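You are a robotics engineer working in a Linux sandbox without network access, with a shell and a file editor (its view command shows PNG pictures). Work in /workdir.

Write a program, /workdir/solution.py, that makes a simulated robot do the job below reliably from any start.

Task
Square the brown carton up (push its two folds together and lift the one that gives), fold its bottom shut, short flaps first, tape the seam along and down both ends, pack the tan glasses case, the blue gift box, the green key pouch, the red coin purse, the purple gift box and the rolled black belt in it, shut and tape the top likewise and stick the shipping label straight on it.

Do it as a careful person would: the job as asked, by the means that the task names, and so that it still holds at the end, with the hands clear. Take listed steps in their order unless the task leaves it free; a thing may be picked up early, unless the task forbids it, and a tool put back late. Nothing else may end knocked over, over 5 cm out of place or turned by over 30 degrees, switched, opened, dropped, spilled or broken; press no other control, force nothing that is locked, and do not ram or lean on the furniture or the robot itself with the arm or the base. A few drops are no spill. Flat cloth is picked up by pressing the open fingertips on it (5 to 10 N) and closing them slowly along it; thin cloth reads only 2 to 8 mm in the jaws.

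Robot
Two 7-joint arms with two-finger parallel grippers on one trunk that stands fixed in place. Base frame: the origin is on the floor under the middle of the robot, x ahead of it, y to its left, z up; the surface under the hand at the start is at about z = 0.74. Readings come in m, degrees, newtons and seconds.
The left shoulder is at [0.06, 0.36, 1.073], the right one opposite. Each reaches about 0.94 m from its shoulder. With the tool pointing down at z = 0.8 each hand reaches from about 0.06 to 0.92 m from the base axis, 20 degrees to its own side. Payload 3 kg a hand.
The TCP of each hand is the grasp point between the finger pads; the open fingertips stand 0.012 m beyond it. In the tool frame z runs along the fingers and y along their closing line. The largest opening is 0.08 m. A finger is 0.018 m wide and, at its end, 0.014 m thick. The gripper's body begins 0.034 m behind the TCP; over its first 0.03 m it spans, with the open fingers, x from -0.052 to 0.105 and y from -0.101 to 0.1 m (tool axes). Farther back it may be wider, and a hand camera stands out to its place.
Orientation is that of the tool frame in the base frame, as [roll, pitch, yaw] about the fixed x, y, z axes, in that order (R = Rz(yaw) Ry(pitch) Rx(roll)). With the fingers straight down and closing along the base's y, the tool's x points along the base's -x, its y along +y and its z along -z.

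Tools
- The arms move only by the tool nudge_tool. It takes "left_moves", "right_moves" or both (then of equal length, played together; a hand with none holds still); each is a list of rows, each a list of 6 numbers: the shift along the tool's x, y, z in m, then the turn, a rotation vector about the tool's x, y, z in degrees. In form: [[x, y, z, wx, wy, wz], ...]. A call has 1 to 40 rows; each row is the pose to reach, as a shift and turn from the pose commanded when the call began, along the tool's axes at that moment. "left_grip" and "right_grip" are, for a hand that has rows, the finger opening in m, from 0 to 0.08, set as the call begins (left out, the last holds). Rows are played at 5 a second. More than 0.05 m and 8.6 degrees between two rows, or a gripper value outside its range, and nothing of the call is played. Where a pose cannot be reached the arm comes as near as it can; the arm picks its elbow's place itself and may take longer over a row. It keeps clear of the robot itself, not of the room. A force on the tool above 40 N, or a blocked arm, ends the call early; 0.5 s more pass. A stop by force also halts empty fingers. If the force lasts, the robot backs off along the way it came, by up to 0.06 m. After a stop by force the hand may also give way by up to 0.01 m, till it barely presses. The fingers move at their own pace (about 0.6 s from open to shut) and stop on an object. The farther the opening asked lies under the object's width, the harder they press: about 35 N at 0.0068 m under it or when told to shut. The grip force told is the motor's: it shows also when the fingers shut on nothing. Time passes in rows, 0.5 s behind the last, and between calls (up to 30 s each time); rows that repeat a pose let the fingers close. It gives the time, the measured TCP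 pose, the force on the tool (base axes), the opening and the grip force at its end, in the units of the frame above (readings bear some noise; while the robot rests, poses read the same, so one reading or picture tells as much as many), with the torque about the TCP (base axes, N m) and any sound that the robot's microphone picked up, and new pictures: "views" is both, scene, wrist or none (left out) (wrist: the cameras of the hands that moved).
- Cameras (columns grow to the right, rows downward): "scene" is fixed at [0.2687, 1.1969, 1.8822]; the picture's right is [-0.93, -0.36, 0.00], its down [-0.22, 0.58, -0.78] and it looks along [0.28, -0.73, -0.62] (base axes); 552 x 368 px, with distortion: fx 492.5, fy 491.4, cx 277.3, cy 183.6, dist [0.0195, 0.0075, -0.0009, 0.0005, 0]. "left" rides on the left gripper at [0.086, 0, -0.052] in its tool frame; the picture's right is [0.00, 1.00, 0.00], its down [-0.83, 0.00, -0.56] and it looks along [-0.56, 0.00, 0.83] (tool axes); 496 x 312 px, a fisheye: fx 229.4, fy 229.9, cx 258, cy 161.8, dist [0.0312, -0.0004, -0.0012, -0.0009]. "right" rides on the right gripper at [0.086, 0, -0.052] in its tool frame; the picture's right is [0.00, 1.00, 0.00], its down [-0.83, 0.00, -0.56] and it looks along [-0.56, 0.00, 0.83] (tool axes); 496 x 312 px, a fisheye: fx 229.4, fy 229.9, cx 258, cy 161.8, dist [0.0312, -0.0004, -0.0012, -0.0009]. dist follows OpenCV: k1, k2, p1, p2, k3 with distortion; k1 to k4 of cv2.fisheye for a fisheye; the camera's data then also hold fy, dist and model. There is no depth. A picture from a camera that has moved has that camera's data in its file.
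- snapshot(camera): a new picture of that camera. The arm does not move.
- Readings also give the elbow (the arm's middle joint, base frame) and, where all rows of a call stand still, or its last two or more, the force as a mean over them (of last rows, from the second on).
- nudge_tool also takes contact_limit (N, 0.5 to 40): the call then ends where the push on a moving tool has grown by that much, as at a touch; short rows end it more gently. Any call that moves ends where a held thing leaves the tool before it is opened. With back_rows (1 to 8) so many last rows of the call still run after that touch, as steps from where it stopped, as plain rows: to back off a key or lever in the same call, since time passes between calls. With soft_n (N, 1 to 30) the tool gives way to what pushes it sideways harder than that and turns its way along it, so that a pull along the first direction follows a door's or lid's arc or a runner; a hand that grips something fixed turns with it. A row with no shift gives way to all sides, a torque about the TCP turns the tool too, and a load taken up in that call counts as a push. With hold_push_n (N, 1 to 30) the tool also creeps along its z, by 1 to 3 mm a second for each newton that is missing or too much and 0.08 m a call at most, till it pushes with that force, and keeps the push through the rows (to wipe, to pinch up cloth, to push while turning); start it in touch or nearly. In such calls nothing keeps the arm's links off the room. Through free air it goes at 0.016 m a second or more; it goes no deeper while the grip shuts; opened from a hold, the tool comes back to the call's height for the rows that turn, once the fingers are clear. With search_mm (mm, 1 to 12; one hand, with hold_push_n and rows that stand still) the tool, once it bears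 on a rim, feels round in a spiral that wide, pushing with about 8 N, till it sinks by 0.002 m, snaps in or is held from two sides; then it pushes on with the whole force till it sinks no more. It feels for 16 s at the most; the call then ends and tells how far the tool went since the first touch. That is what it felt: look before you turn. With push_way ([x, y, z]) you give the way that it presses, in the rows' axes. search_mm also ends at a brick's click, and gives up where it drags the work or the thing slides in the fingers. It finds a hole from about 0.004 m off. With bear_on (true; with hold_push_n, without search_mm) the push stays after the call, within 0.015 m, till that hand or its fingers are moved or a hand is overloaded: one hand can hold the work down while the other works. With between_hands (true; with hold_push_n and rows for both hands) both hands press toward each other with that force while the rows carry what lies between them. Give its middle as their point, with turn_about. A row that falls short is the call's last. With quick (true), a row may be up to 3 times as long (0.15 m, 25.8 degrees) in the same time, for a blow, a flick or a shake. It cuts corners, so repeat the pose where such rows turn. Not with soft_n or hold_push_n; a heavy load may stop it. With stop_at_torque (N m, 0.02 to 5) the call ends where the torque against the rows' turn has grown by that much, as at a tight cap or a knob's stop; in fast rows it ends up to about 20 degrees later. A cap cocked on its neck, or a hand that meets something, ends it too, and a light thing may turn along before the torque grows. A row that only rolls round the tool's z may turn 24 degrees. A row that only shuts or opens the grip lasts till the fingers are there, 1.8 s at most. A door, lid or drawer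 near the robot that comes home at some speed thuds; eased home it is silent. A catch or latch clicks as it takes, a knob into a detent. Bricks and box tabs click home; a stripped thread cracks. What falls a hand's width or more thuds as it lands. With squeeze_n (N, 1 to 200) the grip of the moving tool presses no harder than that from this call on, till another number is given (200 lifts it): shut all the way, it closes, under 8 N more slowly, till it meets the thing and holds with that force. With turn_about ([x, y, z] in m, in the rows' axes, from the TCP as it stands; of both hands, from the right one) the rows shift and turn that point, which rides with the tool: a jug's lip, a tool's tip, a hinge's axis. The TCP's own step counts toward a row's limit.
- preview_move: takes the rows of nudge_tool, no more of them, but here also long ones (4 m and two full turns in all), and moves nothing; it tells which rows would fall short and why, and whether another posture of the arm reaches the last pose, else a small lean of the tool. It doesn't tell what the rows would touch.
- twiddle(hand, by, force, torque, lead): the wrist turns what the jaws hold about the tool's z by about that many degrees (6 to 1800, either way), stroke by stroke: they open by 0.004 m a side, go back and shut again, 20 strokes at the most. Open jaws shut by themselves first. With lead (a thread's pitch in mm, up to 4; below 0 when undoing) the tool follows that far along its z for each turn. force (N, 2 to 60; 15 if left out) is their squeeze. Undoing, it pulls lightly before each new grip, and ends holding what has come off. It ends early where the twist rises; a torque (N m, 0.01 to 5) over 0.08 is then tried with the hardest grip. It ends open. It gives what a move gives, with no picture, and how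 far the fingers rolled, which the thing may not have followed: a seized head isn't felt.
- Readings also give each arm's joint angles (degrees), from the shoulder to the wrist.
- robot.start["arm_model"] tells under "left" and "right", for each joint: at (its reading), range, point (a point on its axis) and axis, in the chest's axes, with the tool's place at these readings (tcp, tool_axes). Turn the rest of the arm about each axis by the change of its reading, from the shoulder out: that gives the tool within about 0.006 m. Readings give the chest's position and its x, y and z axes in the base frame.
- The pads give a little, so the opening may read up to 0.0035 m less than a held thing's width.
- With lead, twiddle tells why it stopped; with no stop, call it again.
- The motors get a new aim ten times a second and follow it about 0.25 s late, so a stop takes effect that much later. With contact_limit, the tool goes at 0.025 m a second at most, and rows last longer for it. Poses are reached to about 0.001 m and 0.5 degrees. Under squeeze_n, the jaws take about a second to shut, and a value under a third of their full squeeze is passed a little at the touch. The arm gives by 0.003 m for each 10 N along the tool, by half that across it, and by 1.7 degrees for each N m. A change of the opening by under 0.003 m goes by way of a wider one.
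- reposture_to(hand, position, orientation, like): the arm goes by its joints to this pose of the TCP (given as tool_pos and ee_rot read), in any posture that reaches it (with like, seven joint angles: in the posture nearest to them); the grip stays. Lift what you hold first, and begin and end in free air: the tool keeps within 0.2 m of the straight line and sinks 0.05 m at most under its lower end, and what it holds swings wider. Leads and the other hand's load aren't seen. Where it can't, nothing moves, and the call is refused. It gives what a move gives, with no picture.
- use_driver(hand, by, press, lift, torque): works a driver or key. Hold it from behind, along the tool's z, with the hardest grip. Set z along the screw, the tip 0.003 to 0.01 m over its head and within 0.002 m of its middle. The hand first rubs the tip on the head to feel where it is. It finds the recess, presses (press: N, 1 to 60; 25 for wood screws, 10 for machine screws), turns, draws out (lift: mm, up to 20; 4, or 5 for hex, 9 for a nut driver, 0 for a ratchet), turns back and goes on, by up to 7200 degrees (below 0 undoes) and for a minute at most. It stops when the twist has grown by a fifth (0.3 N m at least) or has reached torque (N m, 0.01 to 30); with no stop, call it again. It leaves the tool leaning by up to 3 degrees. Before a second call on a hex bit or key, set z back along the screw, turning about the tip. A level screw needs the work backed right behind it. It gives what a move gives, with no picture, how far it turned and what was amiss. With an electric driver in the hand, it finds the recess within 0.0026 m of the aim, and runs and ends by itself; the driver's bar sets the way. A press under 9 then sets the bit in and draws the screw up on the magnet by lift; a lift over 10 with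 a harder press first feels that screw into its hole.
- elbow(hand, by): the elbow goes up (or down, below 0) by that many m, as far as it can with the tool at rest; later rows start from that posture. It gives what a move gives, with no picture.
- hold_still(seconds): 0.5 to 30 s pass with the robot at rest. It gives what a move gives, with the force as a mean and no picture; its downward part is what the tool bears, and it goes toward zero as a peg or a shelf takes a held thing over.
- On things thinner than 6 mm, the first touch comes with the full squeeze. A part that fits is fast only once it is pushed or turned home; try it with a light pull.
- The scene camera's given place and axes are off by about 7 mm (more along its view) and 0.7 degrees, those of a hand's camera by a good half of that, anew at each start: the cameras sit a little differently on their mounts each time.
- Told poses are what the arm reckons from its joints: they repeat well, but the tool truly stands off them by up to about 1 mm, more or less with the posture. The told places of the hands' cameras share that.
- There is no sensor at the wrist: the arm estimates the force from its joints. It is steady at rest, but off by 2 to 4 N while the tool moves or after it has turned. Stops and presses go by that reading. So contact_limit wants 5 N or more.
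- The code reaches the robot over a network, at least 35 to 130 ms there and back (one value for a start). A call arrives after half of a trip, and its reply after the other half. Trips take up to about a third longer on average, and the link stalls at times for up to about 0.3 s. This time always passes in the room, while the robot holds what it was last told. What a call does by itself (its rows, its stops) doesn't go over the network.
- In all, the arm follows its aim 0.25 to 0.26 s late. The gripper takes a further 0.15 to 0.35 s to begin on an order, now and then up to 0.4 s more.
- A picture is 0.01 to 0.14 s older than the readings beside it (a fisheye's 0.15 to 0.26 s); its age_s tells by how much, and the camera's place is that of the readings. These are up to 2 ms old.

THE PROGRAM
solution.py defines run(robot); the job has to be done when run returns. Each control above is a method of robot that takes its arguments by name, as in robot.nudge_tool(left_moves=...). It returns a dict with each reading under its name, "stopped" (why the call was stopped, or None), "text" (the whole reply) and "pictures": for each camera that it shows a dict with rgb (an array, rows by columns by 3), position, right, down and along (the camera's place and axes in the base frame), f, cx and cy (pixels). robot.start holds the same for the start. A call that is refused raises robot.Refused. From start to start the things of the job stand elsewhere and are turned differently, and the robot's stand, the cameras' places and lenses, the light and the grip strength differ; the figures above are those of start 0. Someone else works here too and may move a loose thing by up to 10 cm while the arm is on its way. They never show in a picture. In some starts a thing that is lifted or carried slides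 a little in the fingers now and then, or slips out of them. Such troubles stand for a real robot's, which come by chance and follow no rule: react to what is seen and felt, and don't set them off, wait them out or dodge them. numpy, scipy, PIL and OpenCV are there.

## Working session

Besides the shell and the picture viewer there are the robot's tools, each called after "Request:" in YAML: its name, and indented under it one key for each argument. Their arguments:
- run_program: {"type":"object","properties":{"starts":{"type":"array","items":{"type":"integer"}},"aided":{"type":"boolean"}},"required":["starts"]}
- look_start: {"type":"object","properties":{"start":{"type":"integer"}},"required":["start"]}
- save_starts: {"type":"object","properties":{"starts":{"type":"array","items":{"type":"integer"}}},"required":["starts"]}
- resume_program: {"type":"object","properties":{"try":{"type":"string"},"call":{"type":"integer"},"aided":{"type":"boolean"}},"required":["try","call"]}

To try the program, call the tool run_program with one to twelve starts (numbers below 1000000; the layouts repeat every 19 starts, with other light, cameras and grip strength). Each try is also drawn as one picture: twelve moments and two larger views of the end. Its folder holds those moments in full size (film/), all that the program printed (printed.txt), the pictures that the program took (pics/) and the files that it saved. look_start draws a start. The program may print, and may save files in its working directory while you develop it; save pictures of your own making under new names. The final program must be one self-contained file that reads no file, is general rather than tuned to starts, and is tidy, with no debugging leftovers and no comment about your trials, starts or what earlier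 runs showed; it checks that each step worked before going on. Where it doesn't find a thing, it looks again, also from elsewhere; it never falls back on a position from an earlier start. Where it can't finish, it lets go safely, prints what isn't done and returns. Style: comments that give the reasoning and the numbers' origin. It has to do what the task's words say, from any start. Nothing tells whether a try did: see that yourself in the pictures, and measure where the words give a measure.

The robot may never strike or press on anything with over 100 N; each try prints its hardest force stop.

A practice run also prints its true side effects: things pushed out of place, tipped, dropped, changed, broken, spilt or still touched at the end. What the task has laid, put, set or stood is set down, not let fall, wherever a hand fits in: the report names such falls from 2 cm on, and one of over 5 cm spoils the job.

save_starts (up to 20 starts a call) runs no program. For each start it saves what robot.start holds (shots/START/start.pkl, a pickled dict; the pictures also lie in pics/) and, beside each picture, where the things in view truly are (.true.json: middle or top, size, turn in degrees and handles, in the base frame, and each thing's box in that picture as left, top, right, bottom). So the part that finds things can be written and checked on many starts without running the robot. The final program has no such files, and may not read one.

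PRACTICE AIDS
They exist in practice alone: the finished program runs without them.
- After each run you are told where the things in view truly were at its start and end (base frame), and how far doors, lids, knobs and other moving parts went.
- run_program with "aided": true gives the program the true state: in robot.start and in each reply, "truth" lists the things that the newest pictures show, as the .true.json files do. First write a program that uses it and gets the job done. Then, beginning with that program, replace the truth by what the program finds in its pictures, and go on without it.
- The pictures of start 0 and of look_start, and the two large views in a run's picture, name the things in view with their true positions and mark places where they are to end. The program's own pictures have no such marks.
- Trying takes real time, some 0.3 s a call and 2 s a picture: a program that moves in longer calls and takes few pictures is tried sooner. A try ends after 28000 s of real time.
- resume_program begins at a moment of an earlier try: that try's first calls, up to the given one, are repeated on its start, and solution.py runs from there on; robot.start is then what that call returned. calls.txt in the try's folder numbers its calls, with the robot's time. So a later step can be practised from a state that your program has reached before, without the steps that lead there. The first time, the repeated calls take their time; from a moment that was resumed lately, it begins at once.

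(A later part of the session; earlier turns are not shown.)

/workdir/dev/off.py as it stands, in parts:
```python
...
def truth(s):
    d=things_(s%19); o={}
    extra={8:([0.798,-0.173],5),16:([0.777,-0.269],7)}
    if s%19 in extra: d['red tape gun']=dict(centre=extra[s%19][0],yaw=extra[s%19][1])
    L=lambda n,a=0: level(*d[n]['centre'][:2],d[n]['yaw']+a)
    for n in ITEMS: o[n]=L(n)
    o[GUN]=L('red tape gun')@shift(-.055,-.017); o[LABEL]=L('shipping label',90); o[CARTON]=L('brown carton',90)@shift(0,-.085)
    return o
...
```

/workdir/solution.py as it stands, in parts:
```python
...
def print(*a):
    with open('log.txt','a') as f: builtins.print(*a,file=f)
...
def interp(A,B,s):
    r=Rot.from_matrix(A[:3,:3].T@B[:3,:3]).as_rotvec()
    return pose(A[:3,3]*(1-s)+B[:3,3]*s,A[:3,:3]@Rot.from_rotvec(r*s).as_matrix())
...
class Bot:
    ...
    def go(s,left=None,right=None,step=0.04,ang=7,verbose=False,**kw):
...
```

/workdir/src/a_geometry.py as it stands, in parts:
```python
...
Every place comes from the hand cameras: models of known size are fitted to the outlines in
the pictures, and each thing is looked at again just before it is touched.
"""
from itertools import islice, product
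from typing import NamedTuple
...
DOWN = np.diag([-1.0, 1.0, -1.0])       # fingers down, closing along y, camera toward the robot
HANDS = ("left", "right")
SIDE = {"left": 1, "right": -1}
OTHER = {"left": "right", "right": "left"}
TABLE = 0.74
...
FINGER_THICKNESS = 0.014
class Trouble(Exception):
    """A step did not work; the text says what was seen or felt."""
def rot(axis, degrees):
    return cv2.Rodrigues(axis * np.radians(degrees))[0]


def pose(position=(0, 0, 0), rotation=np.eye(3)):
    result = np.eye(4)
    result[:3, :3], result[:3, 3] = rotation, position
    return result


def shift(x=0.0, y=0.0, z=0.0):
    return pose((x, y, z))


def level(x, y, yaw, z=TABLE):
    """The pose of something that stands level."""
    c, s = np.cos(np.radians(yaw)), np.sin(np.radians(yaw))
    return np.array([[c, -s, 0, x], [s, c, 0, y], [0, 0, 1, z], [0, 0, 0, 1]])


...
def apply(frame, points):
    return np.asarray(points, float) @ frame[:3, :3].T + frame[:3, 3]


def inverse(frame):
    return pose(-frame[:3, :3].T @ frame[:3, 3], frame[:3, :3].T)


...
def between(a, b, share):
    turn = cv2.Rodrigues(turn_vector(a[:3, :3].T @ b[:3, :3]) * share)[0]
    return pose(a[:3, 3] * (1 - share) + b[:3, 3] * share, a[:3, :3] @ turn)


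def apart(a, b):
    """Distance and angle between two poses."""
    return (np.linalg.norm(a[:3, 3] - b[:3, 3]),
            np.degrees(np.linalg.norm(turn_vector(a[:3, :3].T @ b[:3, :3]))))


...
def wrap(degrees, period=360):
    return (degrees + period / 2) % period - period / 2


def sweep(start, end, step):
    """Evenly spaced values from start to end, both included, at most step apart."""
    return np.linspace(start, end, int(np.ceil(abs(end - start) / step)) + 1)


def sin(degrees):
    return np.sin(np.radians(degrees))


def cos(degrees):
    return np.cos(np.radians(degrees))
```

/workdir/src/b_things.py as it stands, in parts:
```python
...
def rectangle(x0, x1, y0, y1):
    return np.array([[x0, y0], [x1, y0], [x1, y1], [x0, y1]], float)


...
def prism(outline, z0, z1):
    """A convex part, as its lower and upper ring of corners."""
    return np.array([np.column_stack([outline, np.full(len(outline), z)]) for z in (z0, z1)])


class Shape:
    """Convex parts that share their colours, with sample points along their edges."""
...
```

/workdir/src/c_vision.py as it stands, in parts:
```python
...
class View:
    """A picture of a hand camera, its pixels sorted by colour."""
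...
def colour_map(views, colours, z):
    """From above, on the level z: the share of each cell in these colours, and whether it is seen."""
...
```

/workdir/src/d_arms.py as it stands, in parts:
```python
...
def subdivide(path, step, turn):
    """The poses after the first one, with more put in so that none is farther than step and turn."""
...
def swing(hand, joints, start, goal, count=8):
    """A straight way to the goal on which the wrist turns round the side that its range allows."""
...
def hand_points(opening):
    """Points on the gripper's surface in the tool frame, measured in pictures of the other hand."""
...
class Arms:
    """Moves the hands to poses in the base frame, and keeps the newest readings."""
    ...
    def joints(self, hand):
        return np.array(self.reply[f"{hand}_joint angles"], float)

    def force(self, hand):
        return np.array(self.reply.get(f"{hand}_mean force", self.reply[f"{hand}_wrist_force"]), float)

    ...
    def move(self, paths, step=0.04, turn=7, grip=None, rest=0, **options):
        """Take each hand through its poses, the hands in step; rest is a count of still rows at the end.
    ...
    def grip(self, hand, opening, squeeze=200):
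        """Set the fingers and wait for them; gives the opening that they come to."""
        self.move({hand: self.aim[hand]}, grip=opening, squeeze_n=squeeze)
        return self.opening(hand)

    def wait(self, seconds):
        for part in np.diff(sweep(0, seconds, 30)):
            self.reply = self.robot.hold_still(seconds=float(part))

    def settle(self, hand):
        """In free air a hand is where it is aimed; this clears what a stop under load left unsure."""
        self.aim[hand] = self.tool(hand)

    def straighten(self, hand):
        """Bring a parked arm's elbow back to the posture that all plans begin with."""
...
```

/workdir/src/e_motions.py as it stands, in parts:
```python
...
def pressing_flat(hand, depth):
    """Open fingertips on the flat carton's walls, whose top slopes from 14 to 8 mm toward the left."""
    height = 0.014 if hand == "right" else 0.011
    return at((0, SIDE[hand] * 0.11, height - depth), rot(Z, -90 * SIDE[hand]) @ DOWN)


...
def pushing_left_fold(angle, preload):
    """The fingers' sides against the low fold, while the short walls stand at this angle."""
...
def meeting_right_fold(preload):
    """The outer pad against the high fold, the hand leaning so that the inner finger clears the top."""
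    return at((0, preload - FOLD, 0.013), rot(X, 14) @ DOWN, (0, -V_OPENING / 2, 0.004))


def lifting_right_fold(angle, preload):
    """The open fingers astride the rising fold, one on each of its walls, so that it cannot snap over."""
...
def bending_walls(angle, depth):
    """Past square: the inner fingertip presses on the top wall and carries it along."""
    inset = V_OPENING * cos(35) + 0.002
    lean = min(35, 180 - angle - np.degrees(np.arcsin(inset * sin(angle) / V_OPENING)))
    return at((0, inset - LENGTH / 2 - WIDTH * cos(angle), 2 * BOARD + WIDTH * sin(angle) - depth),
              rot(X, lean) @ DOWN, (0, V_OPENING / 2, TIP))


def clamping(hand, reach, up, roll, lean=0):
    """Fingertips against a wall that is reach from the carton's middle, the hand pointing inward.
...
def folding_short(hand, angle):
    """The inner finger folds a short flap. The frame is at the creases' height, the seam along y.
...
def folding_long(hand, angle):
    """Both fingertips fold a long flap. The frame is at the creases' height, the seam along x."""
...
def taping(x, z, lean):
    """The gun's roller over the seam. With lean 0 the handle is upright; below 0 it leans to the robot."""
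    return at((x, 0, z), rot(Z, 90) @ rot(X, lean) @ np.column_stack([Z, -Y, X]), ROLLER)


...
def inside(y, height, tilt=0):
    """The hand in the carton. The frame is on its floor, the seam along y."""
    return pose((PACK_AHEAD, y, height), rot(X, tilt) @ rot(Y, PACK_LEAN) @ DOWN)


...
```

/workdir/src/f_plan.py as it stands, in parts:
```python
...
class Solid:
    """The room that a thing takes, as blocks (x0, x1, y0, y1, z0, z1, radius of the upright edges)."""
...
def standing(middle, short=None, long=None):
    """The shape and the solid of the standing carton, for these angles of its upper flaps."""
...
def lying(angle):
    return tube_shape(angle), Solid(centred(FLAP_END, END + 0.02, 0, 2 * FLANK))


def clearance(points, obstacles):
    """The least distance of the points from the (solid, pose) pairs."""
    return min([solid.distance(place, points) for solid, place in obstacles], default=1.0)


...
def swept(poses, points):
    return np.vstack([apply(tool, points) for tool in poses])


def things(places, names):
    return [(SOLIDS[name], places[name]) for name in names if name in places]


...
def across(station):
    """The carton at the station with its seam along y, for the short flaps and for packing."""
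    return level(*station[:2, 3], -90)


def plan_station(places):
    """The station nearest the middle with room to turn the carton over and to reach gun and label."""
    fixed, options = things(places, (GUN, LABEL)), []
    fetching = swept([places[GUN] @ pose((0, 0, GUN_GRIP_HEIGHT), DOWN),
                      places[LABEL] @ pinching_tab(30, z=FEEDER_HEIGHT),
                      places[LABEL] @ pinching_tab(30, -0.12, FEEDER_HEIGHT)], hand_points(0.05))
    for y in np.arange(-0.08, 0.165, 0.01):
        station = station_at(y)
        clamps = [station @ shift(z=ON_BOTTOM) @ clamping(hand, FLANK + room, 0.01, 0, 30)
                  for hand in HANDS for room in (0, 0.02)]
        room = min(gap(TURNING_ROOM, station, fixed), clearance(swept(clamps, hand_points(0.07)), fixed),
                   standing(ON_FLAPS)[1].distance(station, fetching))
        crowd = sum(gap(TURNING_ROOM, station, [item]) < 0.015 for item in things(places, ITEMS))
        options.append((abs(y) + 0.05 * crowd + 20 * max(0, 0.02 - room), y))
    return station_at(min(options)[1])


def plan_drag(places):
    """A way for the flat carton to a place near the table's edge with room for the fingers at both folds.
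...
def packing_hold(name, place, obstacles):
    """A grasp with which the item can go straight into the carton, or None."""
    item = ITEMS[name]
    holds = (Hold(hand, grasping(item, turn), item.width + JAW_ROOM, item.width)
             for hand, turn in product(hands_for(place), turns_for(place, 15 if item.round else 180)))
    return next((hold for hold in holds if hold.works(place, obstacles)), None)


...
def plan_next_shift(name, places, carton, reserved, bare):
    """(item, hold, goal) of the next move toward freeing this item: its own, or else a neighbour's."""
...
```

```bash
cd /workdir/src && cat > g_bench.py <<'EOF'
# ---------------------------------------------------------------------------- looking and travelling

def viewpoint(x, y, yaw, z=1.08):
    return pose((x, y, z), rot(Z, yaw) @ rot(Y, -8) @ DOWN)


# Pairs of poses for the left and the right hand. The first three cover the table, and with their
# different turns they calibrate the cameras; the others serve if something is not found.
SURVEY = [(viewpoint(0.55, 0.50, 0), viewpoint(0.55, -0.06, 0)),
          (viewpoint(0.55, 0.14, 0), viewpoint(0.55, -0.42, 0)),
          (viewpoint(0.72, 0.33, -100), viewpoint(0.72, -0.24, 100)),
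          (viewpoint(0.68, 0.30, 60, 1.12), viewpoint(0.68, -0.20, -60, 1.12)),
          (viewpoint(0.72, 0.58, -45, 1.12), viewpoint(0.72, -0.48, 45, 1.12))]
SHAPES = {GUN: GUN_SHAPE, LABEL: LABEL_SHAPE, **{name: item.shape for name, item in ITEMS.items()}}
FOUND = 0.5         # a thing in plain view scores 0.7 to 0.95, anything else stays under this
MOVED_AT_MOST = 0.13        # someone else may move a thing by 0.1 m


def yaw_of(place):
    return np.degrees(np.arctan2(place[1, 0], place[0, 0]))


class Bench:
    """Knows where the things on the table are, and takes the hands past them."""

    def __init__(self, robot):
        self.arms = Arms(robot)
        self.mounts = {hand: np.zeros(6) for hand in HANDS}
        self.places = {}
        self.carton_shape, self.carton_solid = FLAT_SHAPE, FLAT_SOLID
        self.bare = None

    def shape(self, name):
        return self.carton_shape if name == CARTON else SHAPES[name]

    def obstacles(self, *absent):
        carton = [(self.carton_solid, self.places[CARTON])] if CARTON in self.places else []
        return things(self.places, [name for name in SOLIDS if name not in absent]) + carton

    def route(self, hand, goal, load):
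        """Up, across and down, as low as the things allow, so that a load has not far to fall."""
        start, points = self.arms.aim[hand], np.vstack([hand_points(0.08), *load])
        for height in np.arange(0.82, 1.3, 0.03):
            ends = [shift(z=max(0, height - tool[2, 3])) @ tool for tool in (start, goal)]
            way = [ends[0]] + swing(hand, self.arms.joints(hand), *ends)
            passed = swept(subdivide(way, 0.02, 10), points)
            if passed[:, 2].min() > TABLE + 0.015 and clearance(passed, self.obstacles()) > 0.018:
                break
        return way + [goal]

    def travel(self, goals, load=(), **options):
        """Through free air to these poses; load holds points of what is carried, in the tool frame."""
        routes = {hand: self.route(hand, goal, load) for hand, goal in goals.items()}
        self.arms.move(routes, step=0.048, turn=8.4, rest=2, **options)     # pictures are 0.26 s old
        for hand in goals:
            self.arms.settle(hand)

    def park(self, *hands):
        away = {hand: PARK[hand] for hand in hands if np.dot(apart(self.arms.aim[hand], PARK[hand]), (100, 1)) > 3}
        if away:
            self.travel(away, grip=0.08)
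        for hand in hands:
            self.arms.straighten(hand)

    def look(self, *hands):
        return [View(self.arms.robot.snapshot(camera=hand)["pictures"][hand], hand,
                     self.arms.tool(hand), self.arms.opening(hand), self.mounts) for hand in hands]

    def find(self, name, views, near=None):
        """The coarse pose of a thing, anywhere or near a pose; None if it is not there."""
        if name in ITEMS:
            yaws = [0] if ITEMS[name].round else np.arange(-90, 90, 10)
        elif near is not None:
            yaws = np.arange(-36, 37, 6)
        else:
            yaws = np.arange(-180, 180, 8) if name == GUN else np.arange(-90, 90, 5)
        place, score = search(views, self.shape(name), np.add(yaws, 0 if near is None else yaw_of(near)),
                              near, MOVED_AT_MOST, ["table"] if name in ITEMS else None)
        return place if score > FOUND else None

    def survey(self, names, calibrate=False):
        """Look over the whole table for these things, from more places until all are found."""
        views = []
        for count, poses in enumerate(SURVEY, 1):
            self.travel(dict(zip(HANDS, poses)), grip=0.08)
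            views += self.look(*HANDS)
            if count < 3:
                continue
            found = {name: self.find(name, views) for name in names}
            missing = [name for name in names if found[name] is None]
            if not missing:
                places, _ = fit(views, [(self.shape(name), found[name]) for name in names], (10, 5, 2), calibrate)
                self.places.update(zip(names, places))
                return views
        raise Trouble("not seen on the table: " + ", ".join(missing))

    def map_table(self, views):
        """Where an item may be put: seen as table, or only hidden by one of the known things."""
        table = colour_map(views, ["table"], TABLE)[0] > 0.5
        table = cv2.morphologyEx(np.uint8(table), cv2.MORPH_OPEN, np.ones((7, 7))) > 0
        rows, columns = np.flatnonzero(table.sum(1) > 60), np.flatnonzero(table.sum(0) > 40)
        top = np.zeros_like(table)
        top[rows[0] + 3:rows[-1], columns[0] + 5:columns[-1] - 5] = True       # 12 to 20 mm off the edges
        hidden = np.zeros(table.shape, np.uint8)
        for solid, place in self.obstacles():
            cells = (apply(place, solid.rim)[:, :2] - [MAP_X[0], MAP_Y[0]]) / MAP_STEP
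            cv2.fillConvexPoly(hidden, cv2.convexHull(np.int32(cells[:, ::-1])), 1)
        self.bare = top & (table | (cv2.dilate(hidden, np.ones((21, 21))) > 0))
        self.bare |= cv2.dilate(hidden, np.ones((5, 5))).astype(bool) & (MAP_X >= MAP_X[rows[0]])[:, None]

    def locate(self, name, views):
        """Update a thing's place from close views. Gives how far it was off, or None if it is not seen."""
        known, shape = self.places[name], self.shape(name)
        (place,), (support,) = fit(views, [(shape, known)], (12, 5, 2))
        if support < 0.75:
            coarse = self.find(name, views, known)
            if coarse is not None:
                (other,), (other_support,) = fit(views, [(shape, coarse)], (20, 12, 5, 2))
                if other_support > support:
                    place, support = other, other_support
        if support < FOUND:
            return None
        if name in ITEMS and ITEMS[name].round:
            place[:3, :3] = known[:3, :3]
        self.places[name] = place
        return np.dot(apart(place, known), (1, 0.001))

    def visit(self, name, viewpoints, **options):
        """Look at a thing from poses that are given in its frame, until they see it where it is thought to be."""
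        for _ in range(4):
            self.travel({hand: self.places[name] @ tool for hand, tool in viewpoints.items()}, **options)
            off = self.locate(name, self.look(*viewpoints))
            if off is None:
                self.survey([name])
            elif off < 0.04:
                return
        raise Trouble(f"the {name} is not seen clearly")

    def watch_carton(self):
        """Both hands look down on the carton from its two sides, so that all its outline is in view."""
        height = max(0.30, (self.carton_solid.centres + self.carton_solid.halves)[:, 2].max() + 0.14)
        square = inverse(self.places[CARTON]) @ level(*self.places[CARTON][:2, 3], 0)
        self.visit(CARTON, {hand: square @ pose((-0.03, 0.19 * SIDE[hand], height), rot(Z, -80 * SIDE[hand]) @ DOWN)
                            for hand in HANDS}, grip=0.08)


EOF
cat > h_job.py <<'EOF'
# ---------------------------------------------------------------------------- the job

UP = shift(z=0.07)


def both(frame, tool, values):
    """For each hand the path of tool(hand, value) in a frame."""
    return {hand: [frame @ tool(hand, value) for value in values] for hand in HANDS}


class Job(Bench):
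    """The steps. Each begins with a look, so that it can be tried again after a trouble."""

    def __init__(self, robot):
        super().__init__(robot)
        self.station = None
        self.middle, self.short, self.long = ON_FLAPS, 0, 0
        self.holding = {}           # hand: the pose at which its load can be put back

    def expect(self, place, short, long):
        """The carton now stands about here, with its upper flaps at these angles."""
        self.places[CARTON], self.short, self.long = place, short, long
        self.carton_shape, self.carton_solid = standing(self.middle, short, long)

    def short_creases(self):
        return self.places[CARTON] @ level(0, 0, 90, self.middle + SHORT_CREASE)

    def long_creases(self):
        return self.places[CARTON] @ shift(z=self.middle + LONG_CREASE)

    def press(self, hand, poses, way, force):
        """Go on through the poses until the push back along way has grown by force; gives the last one's index."""
        self.arms.move({hand: self.arms.aim[hand]})
        free = self.arms.force(hand)
        for index, tool in enumerate(poses):
            self.arms.move({hand: tool}, rest=2)
            if (self.arms.force(hand) - free) @ way > force:
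                return index
        raise Trouble("the hand felt nothing where it was to press")

    # ---- making room

    def look_around(self):
        self.map_table(self.survey([CARTON, *SHAPES], calibrate=True))
        self.station = plan_station(self.places)

    def reserved(self):
        """The room for the open carton and for turning it."""
        return [(standing(ON_BOTTOM, SPREAD, SPREAD)[1], across(self.station)), (TURNING_ROOM, self.station)]

    def approach(self, name, hold):
        """Come above an item and look at it; False if it is not where the plan was made for."""
        self.park(OTHER[hold.hand])
        self.travel({hold.hand: self.places[name] @ hold.tool @ APPROACH}, grip=0.08)
        off = self.locate(name, self.look(hold.hand))
        if off is None:
            self.survey([name])
        return off is not None and off < 0.012

    def pick(self, name, hold):
        """From above the item: grip it and lift it a little. Gives its corners in the tool frame."""
        hand, item, tool = hold.hand, ITEMS[name], self.places[name] @ hold.tool
        self.arms.move({hand: tool @ shift(z=-0.04)}, grip=hold.opening)
        if self.arms.move({hand: tool}, contact_limit=10):
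            raise Trouble(f"the hand met something on its way to the {name}")
        width = self.arms.grip(hand, 0, squeeze=25)
        if abs(width - hold.width) > 0.005:
            self.arms.grip(hand, hold.opening)
            raise Trouble(f"the fingers shut to {width:.3f} m on the {name}")
        self.holding[hand] = tool
        self.arms.move({hand: [shift(z=0.01) @ tool, shift(z=0.01) @ tool @ APPROACH]})
        box = prism(rectangle(-item.length / 2, item.length / 2, -item.width / 2, item.width / 2), 0, item.height)
        return apply(inverse(hold.tool), box)

    def put_down(self, hand, tool, opening):
        """Lower the load until it touches, for it may have slid in the fingers, and let go."""
        self.arms.move({hand: tool}, step=0.01, contact_limit=7)
        self.arms.grip(hand, opening)
        del self.holding[hand]

    def shift_item(self, name, hold, goal):
        hand, end = hold.hand, goal @ hold.tool
        if not self.approach(name, hold):
            return
        if hold.width:
            load = self.pick(name, hold)
            self.travel({hand: end @ APPROACH}, load)
            self.arms.move({hand: shift(z=0.02) @ end})
            self.put_down(hand, end, hold.opening)
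        else:
            start = self.places[name] @ hold.tool
            self.arms.move({hand: shift(z=0.006) @ start}, step=0.02, grip=hold.opening, rest=2)
            self.press(hand, [shift(z=-depth) @ start for depth in np.arange(0, 0.008, 0.001)], Z, 5)
            end[2, 3] = self.arms.aim[hand][2, 3]
            self.arms.move({hand: end}, step=0.01)
        self.places[name] = goal
        self.arms.move({hand: end @ APPROACH}, rest=2)
        self.arms.grip(hand, 0.08)
        if self.locate(name, self.look(hand)) is None:
            self.survey([name])

    def free_item(self, name, reserved, is_free):
        """Move the item, and neighbours that are in its way, until is_free(); False if that fails."""
        for _ in range(7):
            if is_free():
                return True
            plan = plan_next_shift(name, self.places, self.obstacles()[-1], reserved, self.bare)
            if plan is None:
                return False
            self.shift_item(*plan)
        return is_free()

    def clear(self, rooms):
        """Move all items out of these rooms."""
        for name in ITEMS:
            if name in self.places and not self.free_item(
                    name, self.reserved() + rooms, lambda: gap(SOLIDS[name], self.places[name], rooms) > 0.004):
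                raise Trouble(f"the {name} is in the way and cannot be moved")

    def make_room(self):
        """Slide the flat carton to where the fingers fit beside both of its folds."""
        way = plan_drag(self.places)
        self.clear([(SQUARING_ROOM, way[-1]), (TURNING_ROOM, self.station)] + [(FLAT_SOLID, place) for place in way])
        planned_from = self.places[CARTON]
        self.watch_carton()
        start = self.places[CARTON]
        if apart(start, planned_from)[0] > 0.01:
            raise Trouble("the carton has been moved")
        self.travel({hand: start @ pressing_flat(hand, -0.06) for hand in HANDS})
        # 2.5 mm into the card give about 6 N a hand; the pads hold on it better than it does on the table.
        self.arms.move(both(start, pressing_flat, (-0.008, 0.0025)), step=0.02)
        self.arms.move({hand: [place @ pressing_flat(hand, 0.0025) for place in way] for hand in HANDS})
        self.arms.move(both(way[-1], pressing_flat, [-0.06]))
        self.places[CARTON] = way[-1]
        self.watch_carton()
        if np.dot(apart(self.places[CARTON], way[-1]), (1, 0.002)) > 0.016:
            raise Trouble("the carton did not slide along")
        # What lies behind or beside the station can be reached more easily now than past the open carton.
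        for name in ITEMS:
            if abs(self.places[name][1, 3] - self.station[1, 3]) < 0.3:
                self.free_item(name, self.reserved() + [(SQUARING_ROOM, self.places[CARTON])], lambda: packing_hold(
                    name, self.places[name], self.obstacles(name)[:-1] + self.reserved()[:1]))

    # ---- erecting the carton

    def square_up(self):
        self.watch_carton()
        flat = self.places[CARTON]
        apart_ = {"left": flat @ pushing_left_fold(2, -0.008), "right": flat @ meeting_right_fold(-0.008)}
        self.travel({hand: UP @ tool for hand, tool in apart_.items()}, grip=V_OPENING)
        self.arms.grip("left", 0.04)
        self.arms.move(apart_, step=0.02)
        # 14 mm of squeeze between the folds give about 18 N, so that the right pad can lift its fold.
        self.arms.move({"left": flat @ pushing_left_fold(2, 0.008), "right": flat @ meeting_right_fold(0.006)}, step=0.005)
        rising = [(angle, np.interp(angle, [30, 60], [0.007, 0.002])) for angle in sweep(5, 88, 2.5)]
        self.arms.move({"left": [flat @ pushing_left_fold(*stage) for stage in rising],
                        "right": [flat @ lifting_right_fold(*stage) for stage in rising]})
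        self.arms.move({"right": flat @ bending_walls(92, 0.007)}, step=0.003)
        left = self.arms.aim["left"]
        self.arms.move({"left": [shift(0, 0.02, 0.06) @ left, shift(0, 0.18, 0.22) @ left]})
        # A crease keeps about two thirds of its bend, so the walls go on to just short of their
        # limit of 135 degrees in order to rest square.
        self.arms.move({"right": [flat @ bending_walls(angle, 0.007) for angle in sweep(92, 129, 3)]})
        self.arms.wait(30)
        self.arms.move({"right": [flat @ bending_walls(angle, 0.002) for angle in sweep(126, 88, 3)]})
        self.arms.move({"right": shift(z=0.05) @ self.arms.aim["right"]}, step=0.01)
        self.carton_shape, self.carton_solid = lying(85)

    def stand_up(self):
        """Clamp the tube by its short walls and stand it on its top flaps at the station."""
        self.watch_carton()
        start, end = self.places[CARTON] @ shift(z=FLANK), level(*self.station[:2, 3], 0, TABLE + ON_FLAPS)

        def clamp(hand, room):      # high on the walls and rolled, to keep the gripper above the gun
            return clamping(hand, END + room, 0.05, -55)

        self.travel({hand: start @ clamp(hand, 0.03) for hand in HANDS}, grip=0.035)
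        self.clamp(both(start, clamp, [-0.0035]))
        height = TABLE + np.hypot(FLAP_END, FLANK) + 0.008
        turning = [pose(np.r_[between(start, end, s)[:2, 3], height], between(start, end, s)[:3, :3] @ rot(Y, 90 * s))
                   for s in np.linspace(0, 1, 14)]
        end = end @ pose(rotation=rot(Y, 90))
        self.arms.move({hand: [frame @ clamp(hand, -0.0035) for frame in turning + [shift(z=0.008) @ end]]
                        for hand in HANDS}, step=0.02)
        self.arms.move(both(end, clamp, [-0.0035]), step=0.004)
        self.arms.move(both(end, clamp, [0.035]), step=0.01)
        self.expect(across(self.station), 0, 0)

    def clamp(self, paths):
        """Close both hands on the carton and make sure that it is between them."""
        before = self.arms.force("left") - self.arms.force("right")
        self.arms.move(paths, step=0.01, rest=2)
        if (self.arms.force("left") - self.arms.force("right") - before)[1] < 5:
            raise Trouble("the carton is not between the hands")

    def fold_short_flaps(self, angle, seconds):
        """Bend the short flaps so far and so long that they stay level, else the long ones jam on them.

        A flap that is held for t seconds keeps about 0.52 + 0.028 ln t of its bend.
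        """
        self.watch_carton()
        creases, first = self.short_creases(), self.short - 15
        self.travel({hand: UP @ creases @ folding_short(hand, first) for hand in HANDS}, grip=0.08)
        self.arms.move(both(creases, folding_short, sweep(first, 90, 8)), step=0.02)
        self.arms.move(both(creases, folding_short, sweep(90, angle, 5)), contact_limit=20)
        self.arms.wait(seconds)
        self.arms.move(both(creases, folding_short, sweep(angle - 10, 40, 10)))
        self.expect(self.places[CARTON], None, self.long)

    def turn_carton(self, on_flap_at, angle, goal):
        """Take a flap, at this angle, between the right hand's fingers and slide the carton to the goal."""
        self.watch_carton()
        start = self.places[CARTON]
        self.park("left")
        self.travel({"right": start @ on_flap_at(angle) @ shift(z=-0.06)}, grip=0.05)
        self.arms.move({"right": start @ on_flap_at(angle)})
        if not 0.001 < self.arms.grip("right", 0, squeeze=15) < 0.007:
            raise Trouble("the fingers missed the flap")
        self.arms.move({"right": [start @ on_flap_at(a) for a in sweep(angle, 0, 8)]
                        + [between(start, goal, s) @ on_flap_at(0) for s in np.linspace(0, 1, 16)]})
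        self.arms.grip("right", 0.05)
        self.arms.move({"right": UP @ self.arms.aim["right"]})
        self.places[CARTON] = goal

    def turn_for_taping(self):
        def near_long_flap(angle):
            crease = pose((0, BOARD / 2 - FLANK, self.middle + LONG_CREASE), rot(X, -angle))
            return crease @ pose((0, 0, FLAP - 0.013), rot(Z, 180) @ DOWN)

        self.turn_carton(near_long_flap, self.long, self.station)
        self.expect(self.station, None, 0)

    def fold_long_flaps(self):
        """Fold both; they spring back to about 48 degrees, and the left hand then holds them shut."""
        self.watch_carton()
        creases = self.long_creases()
        self.travel({hand: UP @ creases @ folding_long(hand, -48) for hand in HANDS}, grip=0.08)
        self.arms.move(both(creases, folding_long, sweep(-48, 0, 12)), step=0.02)
        if self.arms.move(both(creases, folding_long, sweep(0, 88, 5)), contact_limit=22):
            raise Trouble("the long flaps jam")
        self.arms.wait(10)
        self.arms.move(both(creases, folding_long, sweep(80, 20, 10)))
        self.expect(self.places[CARTON], None, 50)

    # ---- taping

    def fetch_gun(self):
        self.visit(GUN, {"right": pose((0, 0, 0.22), DOWN)}, grip=0.08)
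        tool = self.places[GUN] @ pose((0, 0, GUN_GRIP_HEIGHT), DOWN)
        self.arms.move({"right": shift(z=0.04) @ tool}, grip=0.045)
        if self.arms.move({"right": tool}, contact_limit=10):
            raise Trouble("the hand met something on its way to the tape gun")
        if abs(self.arms.grip("right", 0) - GUN_HANDLE_WIDTH) > 0.004:
            self.arms.grip("right", 0.045)
            raise Trouble("the fingers missed the tape gun's handle")
        self.holding["right"] = tool
        self.arms.move({"right": shift(z=0.08) @ tool}, step=0.02)

    def return_gun(self):
        tool = self.holding["right"]
        self.travel({"right": shift(z=0.085) @ tool}, GUN_LOAD)
        self.arms.move({"right": shift(z=0.02) @ tool})
        self.put_down("right", tool, 0.045)
        self.arms.move({"right": UP @ tool})

    def tape_seam(self):
        self.watch_carton()
        top, arms = self.long_creases(), self.arms
        self.park("right")
        self.travel({"left": shift(z=0.11) @ top @ HOLD_ASTRIDE}, grip=0.08)
        arms.move({"left": top @ HOLD_ASTRIDE}, step=0.015)
        self.expect(self.places[CARTON], None, None)
        self.fetch_gun()

        def roll(*places, step=0.005):
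            arms.move({"right": [top @ taping(*place) for place in places]}, step=step, turn=5)

        ahead, reach = top[:3, 0], END + ROLLER_RADIUS
        # The gun comes in from the right, behind the left hand.
        self.travel({"right": shift(-0.02, -0.22) @ top @ taping(reach + 0.02, 0.03, 0)}, GUN_LOAD)
        roll((reach + 0.016, 0.03, FAR_LEAN), (reach + 0.012, -0.055, FAR_LEAN), step=0.04)
        # The tape's end takes at about 6 N; much more would twist the gun in the fingers.
        depths = reach - np.arange(0.002, 0.026, 0.003)
        x = depths[self.press("right", [top @ taping(d, -0.055, FAR_LEAN) for d in depths], ahead, 5)] - 0.002
        arms.heard.clear()
        roll((x, -0.055, FAR_LEAN), (x, -0.004, FAR_LEAN), step=0.004)
        if "rip" not in "".join(arms.heard):
            raise Trouble("no tape came off the roll on the far wall")
        # Round both edges the roller stays clear of the card, where it would catch; the tape wraps by itself.
        roll((x + 0.008, 0, FAR_LEAN), (END + 0.007, 0.007, FAR_LEAN), (END + 0.003, 0.013, FAR_LEAN),
             (END - 0.004, 0.016, FAR_LEAN), (END - 0.014, 0.018, 0), step=0.004)
        heights = np.arange(0.015, 0.002, -0.001)
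        z = heights[self.press("right", [top @ taping(END - 0.014, h, 0) for h in heights], Z, 6)]
        roll((0.04, z, 0), step=0.008)
        roll((0.04, z, 0))
        self.change_hold(top)
        # The arm cannot fold up enough to keep the gun upright, so it leans more and more.
        roll((-0.05, z, -20), (-0.08, z - 0.001, -35), (-0.112, z - 0.003, -50), (-0.12, z - 0.003, -55), step=0.01)
        roll((-END - 0.004, z, -55), (-END - 0.012, 0.006, -55), (-reach - 0.005, -0.01, -55), (-reach - 0.005, -0.023, -55))
        depths = np.arange(0, 0.02, 0.002) - reach
        x = depths[self.press("right", [top @ taping(d, -0.023, -55) for d in depths], -ahead, 3.5)]
        roll((x, -0.05, -55), step=0.004)
        # Standing the gun up brings its blade to the tape.
        for lean in (-45, -40, -35, -30):
            roll((x + ROLLER_RADIUS - max(ROLLER_RADIUS, 0.011 * sin(lean) + 0.0235 * cos(lean)), -0.05, lean), step=0.02)
            if "snap" in arms.heard[-1]:
                break
        roll((-reach - 0.05, -0.05, lean), step=0.012)
        arms.move({"right": shift(0, -0.2, 0.05) @ top @ taping(-reach - 0.06, -0.05, -20)})
        self.return_gun()
        arms.move({"left": UP @ arms.aim["left"]})

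    def change_hold(self, top):
        """The left hand leaves the seam to the gun and holds the carton from the side."""
        self.arms.move({"left": [shift(z=0.04) @ top @ HOLD_ASTRIDE, top @ shift(0, 0.17, 0.06) @ HOLD_ASTRIDE,
                                 top @ shift(-0.03, 0.08, 0.05) @ HOLD_ASIDE, top @ shift(z=0.02) @ HOLD_ASIDE]})
        self.arms.move({"left": top @ HOLD_ASIDE}, step=0.01)

    # ---- turning it over and opening the top

    def turn_over(self):
        """Clamp the long walls and roll the carton end over end."""
        self.watch_carton()
        start = self.places[CARTON] @ shift(z=ON_FLAPS)
        goal = level(0.665, self.station[1, 3], -5)
        high, end = shift(z=0.07) @ start, goal @ shift(z=ON_BOTTOM + 0.001)

        def below(hand, room):      # fingers pointing a little up, so that the camera clears the flaps
            return clamping(hand, FLANK + room, -0.01, -180, -12)

        def above(hand, room):      # wrists raised, so that the arms clear the table
            return clamping(hand, FLANK + room, 0.01, 0, 30)

        self.park(*HANDS)
        self.travel({hand: start @ below(hand, 0.03) for hand in HANDS}, grip=0.07)
        self.clamp(both(start, below, [-0.004]))
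        self.arms.move({hand: [high @ clamping(hand, FLANK - 0.004, 0.01 * cos(roll), roll) for roll in sweep(-180, 0, 6)]
                        + [between(high, shift(z=0.08) @ end, s) @ clamping(hand, FLANK - 0.004, 0.01, 0, 30 * s)
                           for s in np.linspace(0.2, 1, 5)] + [shift(z=0.008) @ end @ above(hand, -0.004)]
                        for hand in HANDS}, step=0.02)
        self.arms.move(both(end, above, [-0.004]), step=0.004)
        self.arms.move(both(end, above, [0.022]), step=0.01)
        self.middle = ON_BOTTOM
        self.expect(goal, 0, 0)

    def spread(self, creases, tool, opening):
        self.travel({hand: UP @ creases @ tool(hand, -9) for hand in HANDS}, grip=opening)
        self.arms.move(both(creases, tool, sweep(-9, 70, 10)))
        self.arms.move(both(creases, tool, sweep(70, 10, 10)))
        self.arms.move({hand: UP @ self.arms.aim[hand] for hand in HANDS})

    def spread_long_flaps(self):
        """Upright flaps would be in the wrist's way when the hand reaches down to the floor."""
        self.park(*HANDS)
        self.watch_carton()
        self.spread(self.long_creases(), spreading_long, 0.08)
        self.expect(self.places[CARTON], 0, SPREAD)

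    def turn_for_packing(self):
        def near_short_flap(_):
            return pose((BOARD / 2 - END, 0, ON_BOTTOM + SHORT_CREASE + FLAP - 0.013), rot(Z, 90) @ DOWN)

        self.turn_carton(near_short_flap, 0, across(self.station))

    def spread_short_flaps(self):
        self.watch_carton()
        self.spread(self.short_creases(), spreading_short, 0.06)
        self.expect(self.places[CARTON], SPREAD, SPREAD)

    # ---- packing

    def floor(self):
        return self.places[CARTON] @ level(0, 0, 90, FLOOR)

    def pack(self, name, y, level_, push_to):
        """Set the item down at y, level_ above the floor, and push it on until its near side is at push_to."""
        item = ITEMS[name]

        def hold_now():
            return packing_hold(name, self.places[name], self.obstacles(name))

        for _ in range(4):
            if not self.free_item(name, self.obstacles()[-1:], hold_now):
                raise Trouble(f"the fingers cannot get at the {name}")
            hold = hold_now()
            if self.approach(name, hold):
                break
        else:
            raise Trouble(f"the {name} is not seen clearly")
        hand, way = hold.hand, np.sign(push_to)
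        load = self.pick(name, hold)
        self.travel({hand: self.floor() @ inside(0, 0.30)}, load)
        if self.locate(CARTON, self.look(hand)) is None:
            raise Trouble("the carton is not seen under the hand")
        # The gripper is nearly as long as the carton; tilting it takes the fingers farther toward an end.
        floor, tilt = self.floor(), 12 * way
        height = level_ + item.grip_height * cos(tilt) + item.width / 2 * abs(sin(tilt))
        self.arms.move({hand: [floor @ inside(0, 0.23), floor @ inside(0, 0.14), floor @ inside(y, 0.11, tilt),
                               floor @ inside(y, height + 0.02, tilt)]}, step=0.03)
        self.put_down(hand, floor @ inside(y, height, tilt), item.width + 0.007)
        del self.places[name]
        self.arms.move({hand: floor @ inside(y, max(level_, 0) + item.height + 0.028, tilt)})
        if way:
            self.push_along(hand, floor, item.height, way, abs(push_to))
        self.arms.move({hand: [shift(z=0.04) @ self.arms.aim[hand], floor @ inside(0, 0.15), floor @ inside(0, 0.30)]})

    def push_along(self, hand, floor, height, way, distance):
        """Shut fingers go down beside the item; as they open, the back of one pushes it toward the end."""
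        behind = -way * 0.026
        self.arms.move({hand: [floor @ inside(0, height + 0.028), floor @ inside(behind, height + 0.028, -15 * way)]}, grip=0)
        self.arms.move({hand: floor @ inside(behind, height + 0.002, -15 * way)}, contact_limit=8)
        upright = floor @ inside(-way * FINGER_THICKNESS, height - 0.002)
        self.arms.move({hand: upright}, step=0.005, turn=3)
        opening = min(0.08, 2 * distance)
        end = floor @ inside(way * (distance - FINGER_THICKNESS - opening / 2), height - 0.002)
        self.arms.move({hand: [upright] * 3 + [end]}, step=0.005, grip=opening)

    # ---- the whole

    def steps(self):
        return [("look over the table", self.look_around),
                ("make room round the carton", self.make_room),
                ("square the carton up", self.square_up),
                ("stand it bottom up", self.stand_up),
                ("fold the short bottom flaps", partial(self.fold_short_flaps, 156, 20)),
                ("turn the bottom's seam to the robot", self.turn_for_taping),
                ("fold the long bottom flaps", self.fold_long_flaps),
                ("tape the bottom", self.tape_seam),
                ("turn the carton over", self.turn_over),
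                ("spread the long top flaps", self.spread_long_flaps),
                ("turn the carton for packing", self.turn_for_packing),
                ("spread the short top flaps", self.spread_short_flaps),
                *[(f"pack the {entry[0]}", partial(self.pack, *entry)) for entry in PACKING],
                ("fold the short top flaps", partial(self.fold_short_flaps, 137, 90)),
                ("turn the top's seam to the robot", self.turn_for_taping),
                ("fold the long top flaps", self.fold_long_flaps),
                ("tape the top", self.tape_seam)]


FAR_LEAN = 1
GUN_LOAD = [apply(inverse(pose((0, 0, GUN_GRIP_HEIGHT), DOWN)), SOLIDS[GUN].rim * [1, 1, k]) for k in (0, 2)]
PACKING = [(GREEN, -0.022, -BOARD, -0.068), (PURSE, -0.022, -BOARD, -0.028), (CASE, 0.022, -BOARD, 0.068),
           (PURPLE, 0.008, -BOARD, 0), (BLUE, 0.002, 0.024, 0), (BELT, 0.0, 0.046, 0)]
EOF
cat > z_debug.py <<'EOF'


# ======== debug harness
import pickle, base64, traceback, time as _time
def log(*a):
    with open('log.txt','a') as f: print(*a,file=f)
def _p(T): return '%.0f %.0f %.0f'%tuple(T[:3,3]*1000)
class Spy:
    def __init__(s,r): s.r=r; s.start=r.start; s.Refused=r.Refused; s.n=N0; s.truth={}; s.fresh={}; s.pics=0
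    def __getattr__(s,name):
        def call(**k):
            s.n+=1
            try: r=getattr(s.r,name)(**k)
            except Exception as e: log(' c%d'%s.n,name,'REFUSED',e); raise
            if name=='snapshot':
                s.fresh={t['name']:t for t in r.get('truth') or []}; s.truth.update(s.fresh); log(' c%d snap %s'%(s.n,k['camera']),*['%s=%.0f'%(''.join(w[0] for w in n.split()[2:]),t['now']) for n,t in s.fresh.items() if 'now' in t]); return r
            if name=='preview_move': return r
            o=' c%d t%.0f'%(s.n,r['clock'])
            if name!='nudge_tool': o+=' '+name
            for h in HANDS:
                if h+'_moves' in k or name=='hold_still' or k.get('hand')==h: o+=' |%s %s F%s w%.1f'%(h[0].upper(),' '.join('%.0f'%(x*1000) for x in r[h+'_tool_pos']),np.round(r[h+'_wrist_force']).astype(int),r[h+'_grip_width']*1000)
            log(o,r.get('heard') or '',*(['STOP',r['stopped'][:260]] if r['stopped'] else []),*['SHORT '+l[:220] for l in r['text'].split('\n') if 'out of reach' in l])
            return r
        return call
def _true(job,name):
    d=job.arms.robot.truth; n={GUN:'red tape gun',CARTON:'brown carton'}.get(name,name)
    if name==CARTON and job.carton_solid.halves[0,0]<0.13:
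        t=d.get('brown carton inside'); return t and level(*t['top'][:2],t['yaw'])
    if n not in d: return None
    L=level(*d[n]['centre'][:2],d[n]['yaw'])
    if name==GUN: return L@shift(-.055,-.017)
    if name==LABEL: return L@level(0,0,90,0)
    if name==CARTON: return L@level(0,0,90,0)@shift(0,-.085 if job.carton_solid.halves[0,2]<.01 else 0)
    return L
def _err(job,name):
    T=_true(job,name); P=job.places[name]
    return '%s (%.0f %.0f %.1f)'%(name.split()[0],*P[:2,3]*1000,yaw_of(P))+('' if T is None else ' err(%.0f %.0f %.0f)'%(*(P-T)[:2,3]*1000,wrap(yaw_of(P)-yaw_of(T),180)*(name!=BELT)))
_fit,_search,_sup=fit,search,[]
def fit(*a,**k):
    r=_fit(*a,**k); _sup.append('f'+','.join('%.2f'%x for x in r[1])); return r
def search(*a,**k):
    r=_search(*a,**k); _sup.append('s%.2f'%r[1]); return r
class Dbg(Job):
    def look(s,*h):
        s.arms.robot.truth={} if not getattr(s,'_sv',0) else s.arms.robot.truth
        return super().look(*h)
    def locate(s,name,*a,**k):
        _sup.clear(); r=super().locate(name,*a,**k); log('LOC',_err(s,name),'off',r and round(r*1000),*_sup); return r
    def survey(s,names,*a,**k):
        _sup.clear(); s._sv=1
        try: r=super().survey(names,*a,**k)
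        finally: s._sv=0; log('SURVEY',*_sup)
        log('SURVEY',*[_err(s,n) for n in names],*[np.round(m*([1000]*3+[57.3]*3),1) for m in s.mounts.values()]); return r
    def shift_item(s,name,hold,goal):
        log('SHIFT',name,hold.hand,'carry' if hold.width else 'slide',_p(goal)); return super().shift_item(name,hold,goal)
    def steps(s):
        def wrapped(i,text,f):
            def g():
                st={k:v for k,v in s.__dict__.items() if k not in('arms','carton_shape','carton_solid')}; st['aim']=s.arms.aim
                st['cs']=s.carton_shape.__dict__; st['cl']=s.carton_solid.__dict__
                pickle.dump((i,s.arms.robot.n,st),open('state_%d.pkl'%s.arms.robot.n,'wb')); log('STEP',i,text,'@%d'%s.arms.robot.n)
                try: f()
                except Trouble as e: log('TROUBLE',e); raise
            return g
        return [(t,wrapped(i,t,f)) for i,(t,f) in enumerate(super().steps())][FIRST:LAST+1]
def run(robot):
    job=Dbg(Spy(robot))
    if STATE:
        import zlib
        st=pickle.loads(zlib.decompress(base64.b64decode(STATE)))[2]; job.arms.aim=st.pop('aim')
        job.carton_shape=Shape.__new__(Shape); job.carton_shape.__dict__=st.pop('cs'); job.carton_solid=Solid.__new__(Solid); job.carton_solid.__dict__=st.pop('cl')
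        job.__dict__.update(st)
    try:
        if 'experiment' in globals(): experiment(job)
        elif hasattr(job,'do'): job.do()
        else:
            for t,f in job.steps(): f()
    except Exception: log('EXC',traceback.format_exc()[-700:])
    log('END @%d'%job.arms.robot.n)
EOF
cat > mk.py <<'EOF'
#!/usr/bin/env python3
# mk.py final | mk.py LAST [state.pkl] [experiment.py]
import sys,glob,base64,pickle,zlib
src=''.join(open(f).read() for f in sorted(glob.glob('/workdir/src/[a-y]_*.py')))
if sys.argv[1]!='final':
    st=[a for a in sys.argv if a.endswith('.pkl')]; first=n0=0; S=''
    if st: b=open(st[0],'rb').read(); first,n0,_=pickle.loads(b); S=base64.b64encode(zlib.compress(b)).decode()
    src+='\nFIRST,LAST,N0,STATE=%d,%s,%d,%r\n'%(first,sys.argv[1],n0,S)+open('/workdir/src/z_debug.py').read()
    for a in sys.argv[2:]:
        if a.endswith('.py'): src+=open(a).read()
compile(src,'s','exec'); open('/workdir/solution.py','w').write(src); exec(src,{'__name__':'x'})
EOF
chmod +x mk.py; sed -i 's/^from itertools import/from functools import partial\nfrom itertools import/' a_geometry.py; ./mk.py 7 && cd ..
```

```text
(no output)
```

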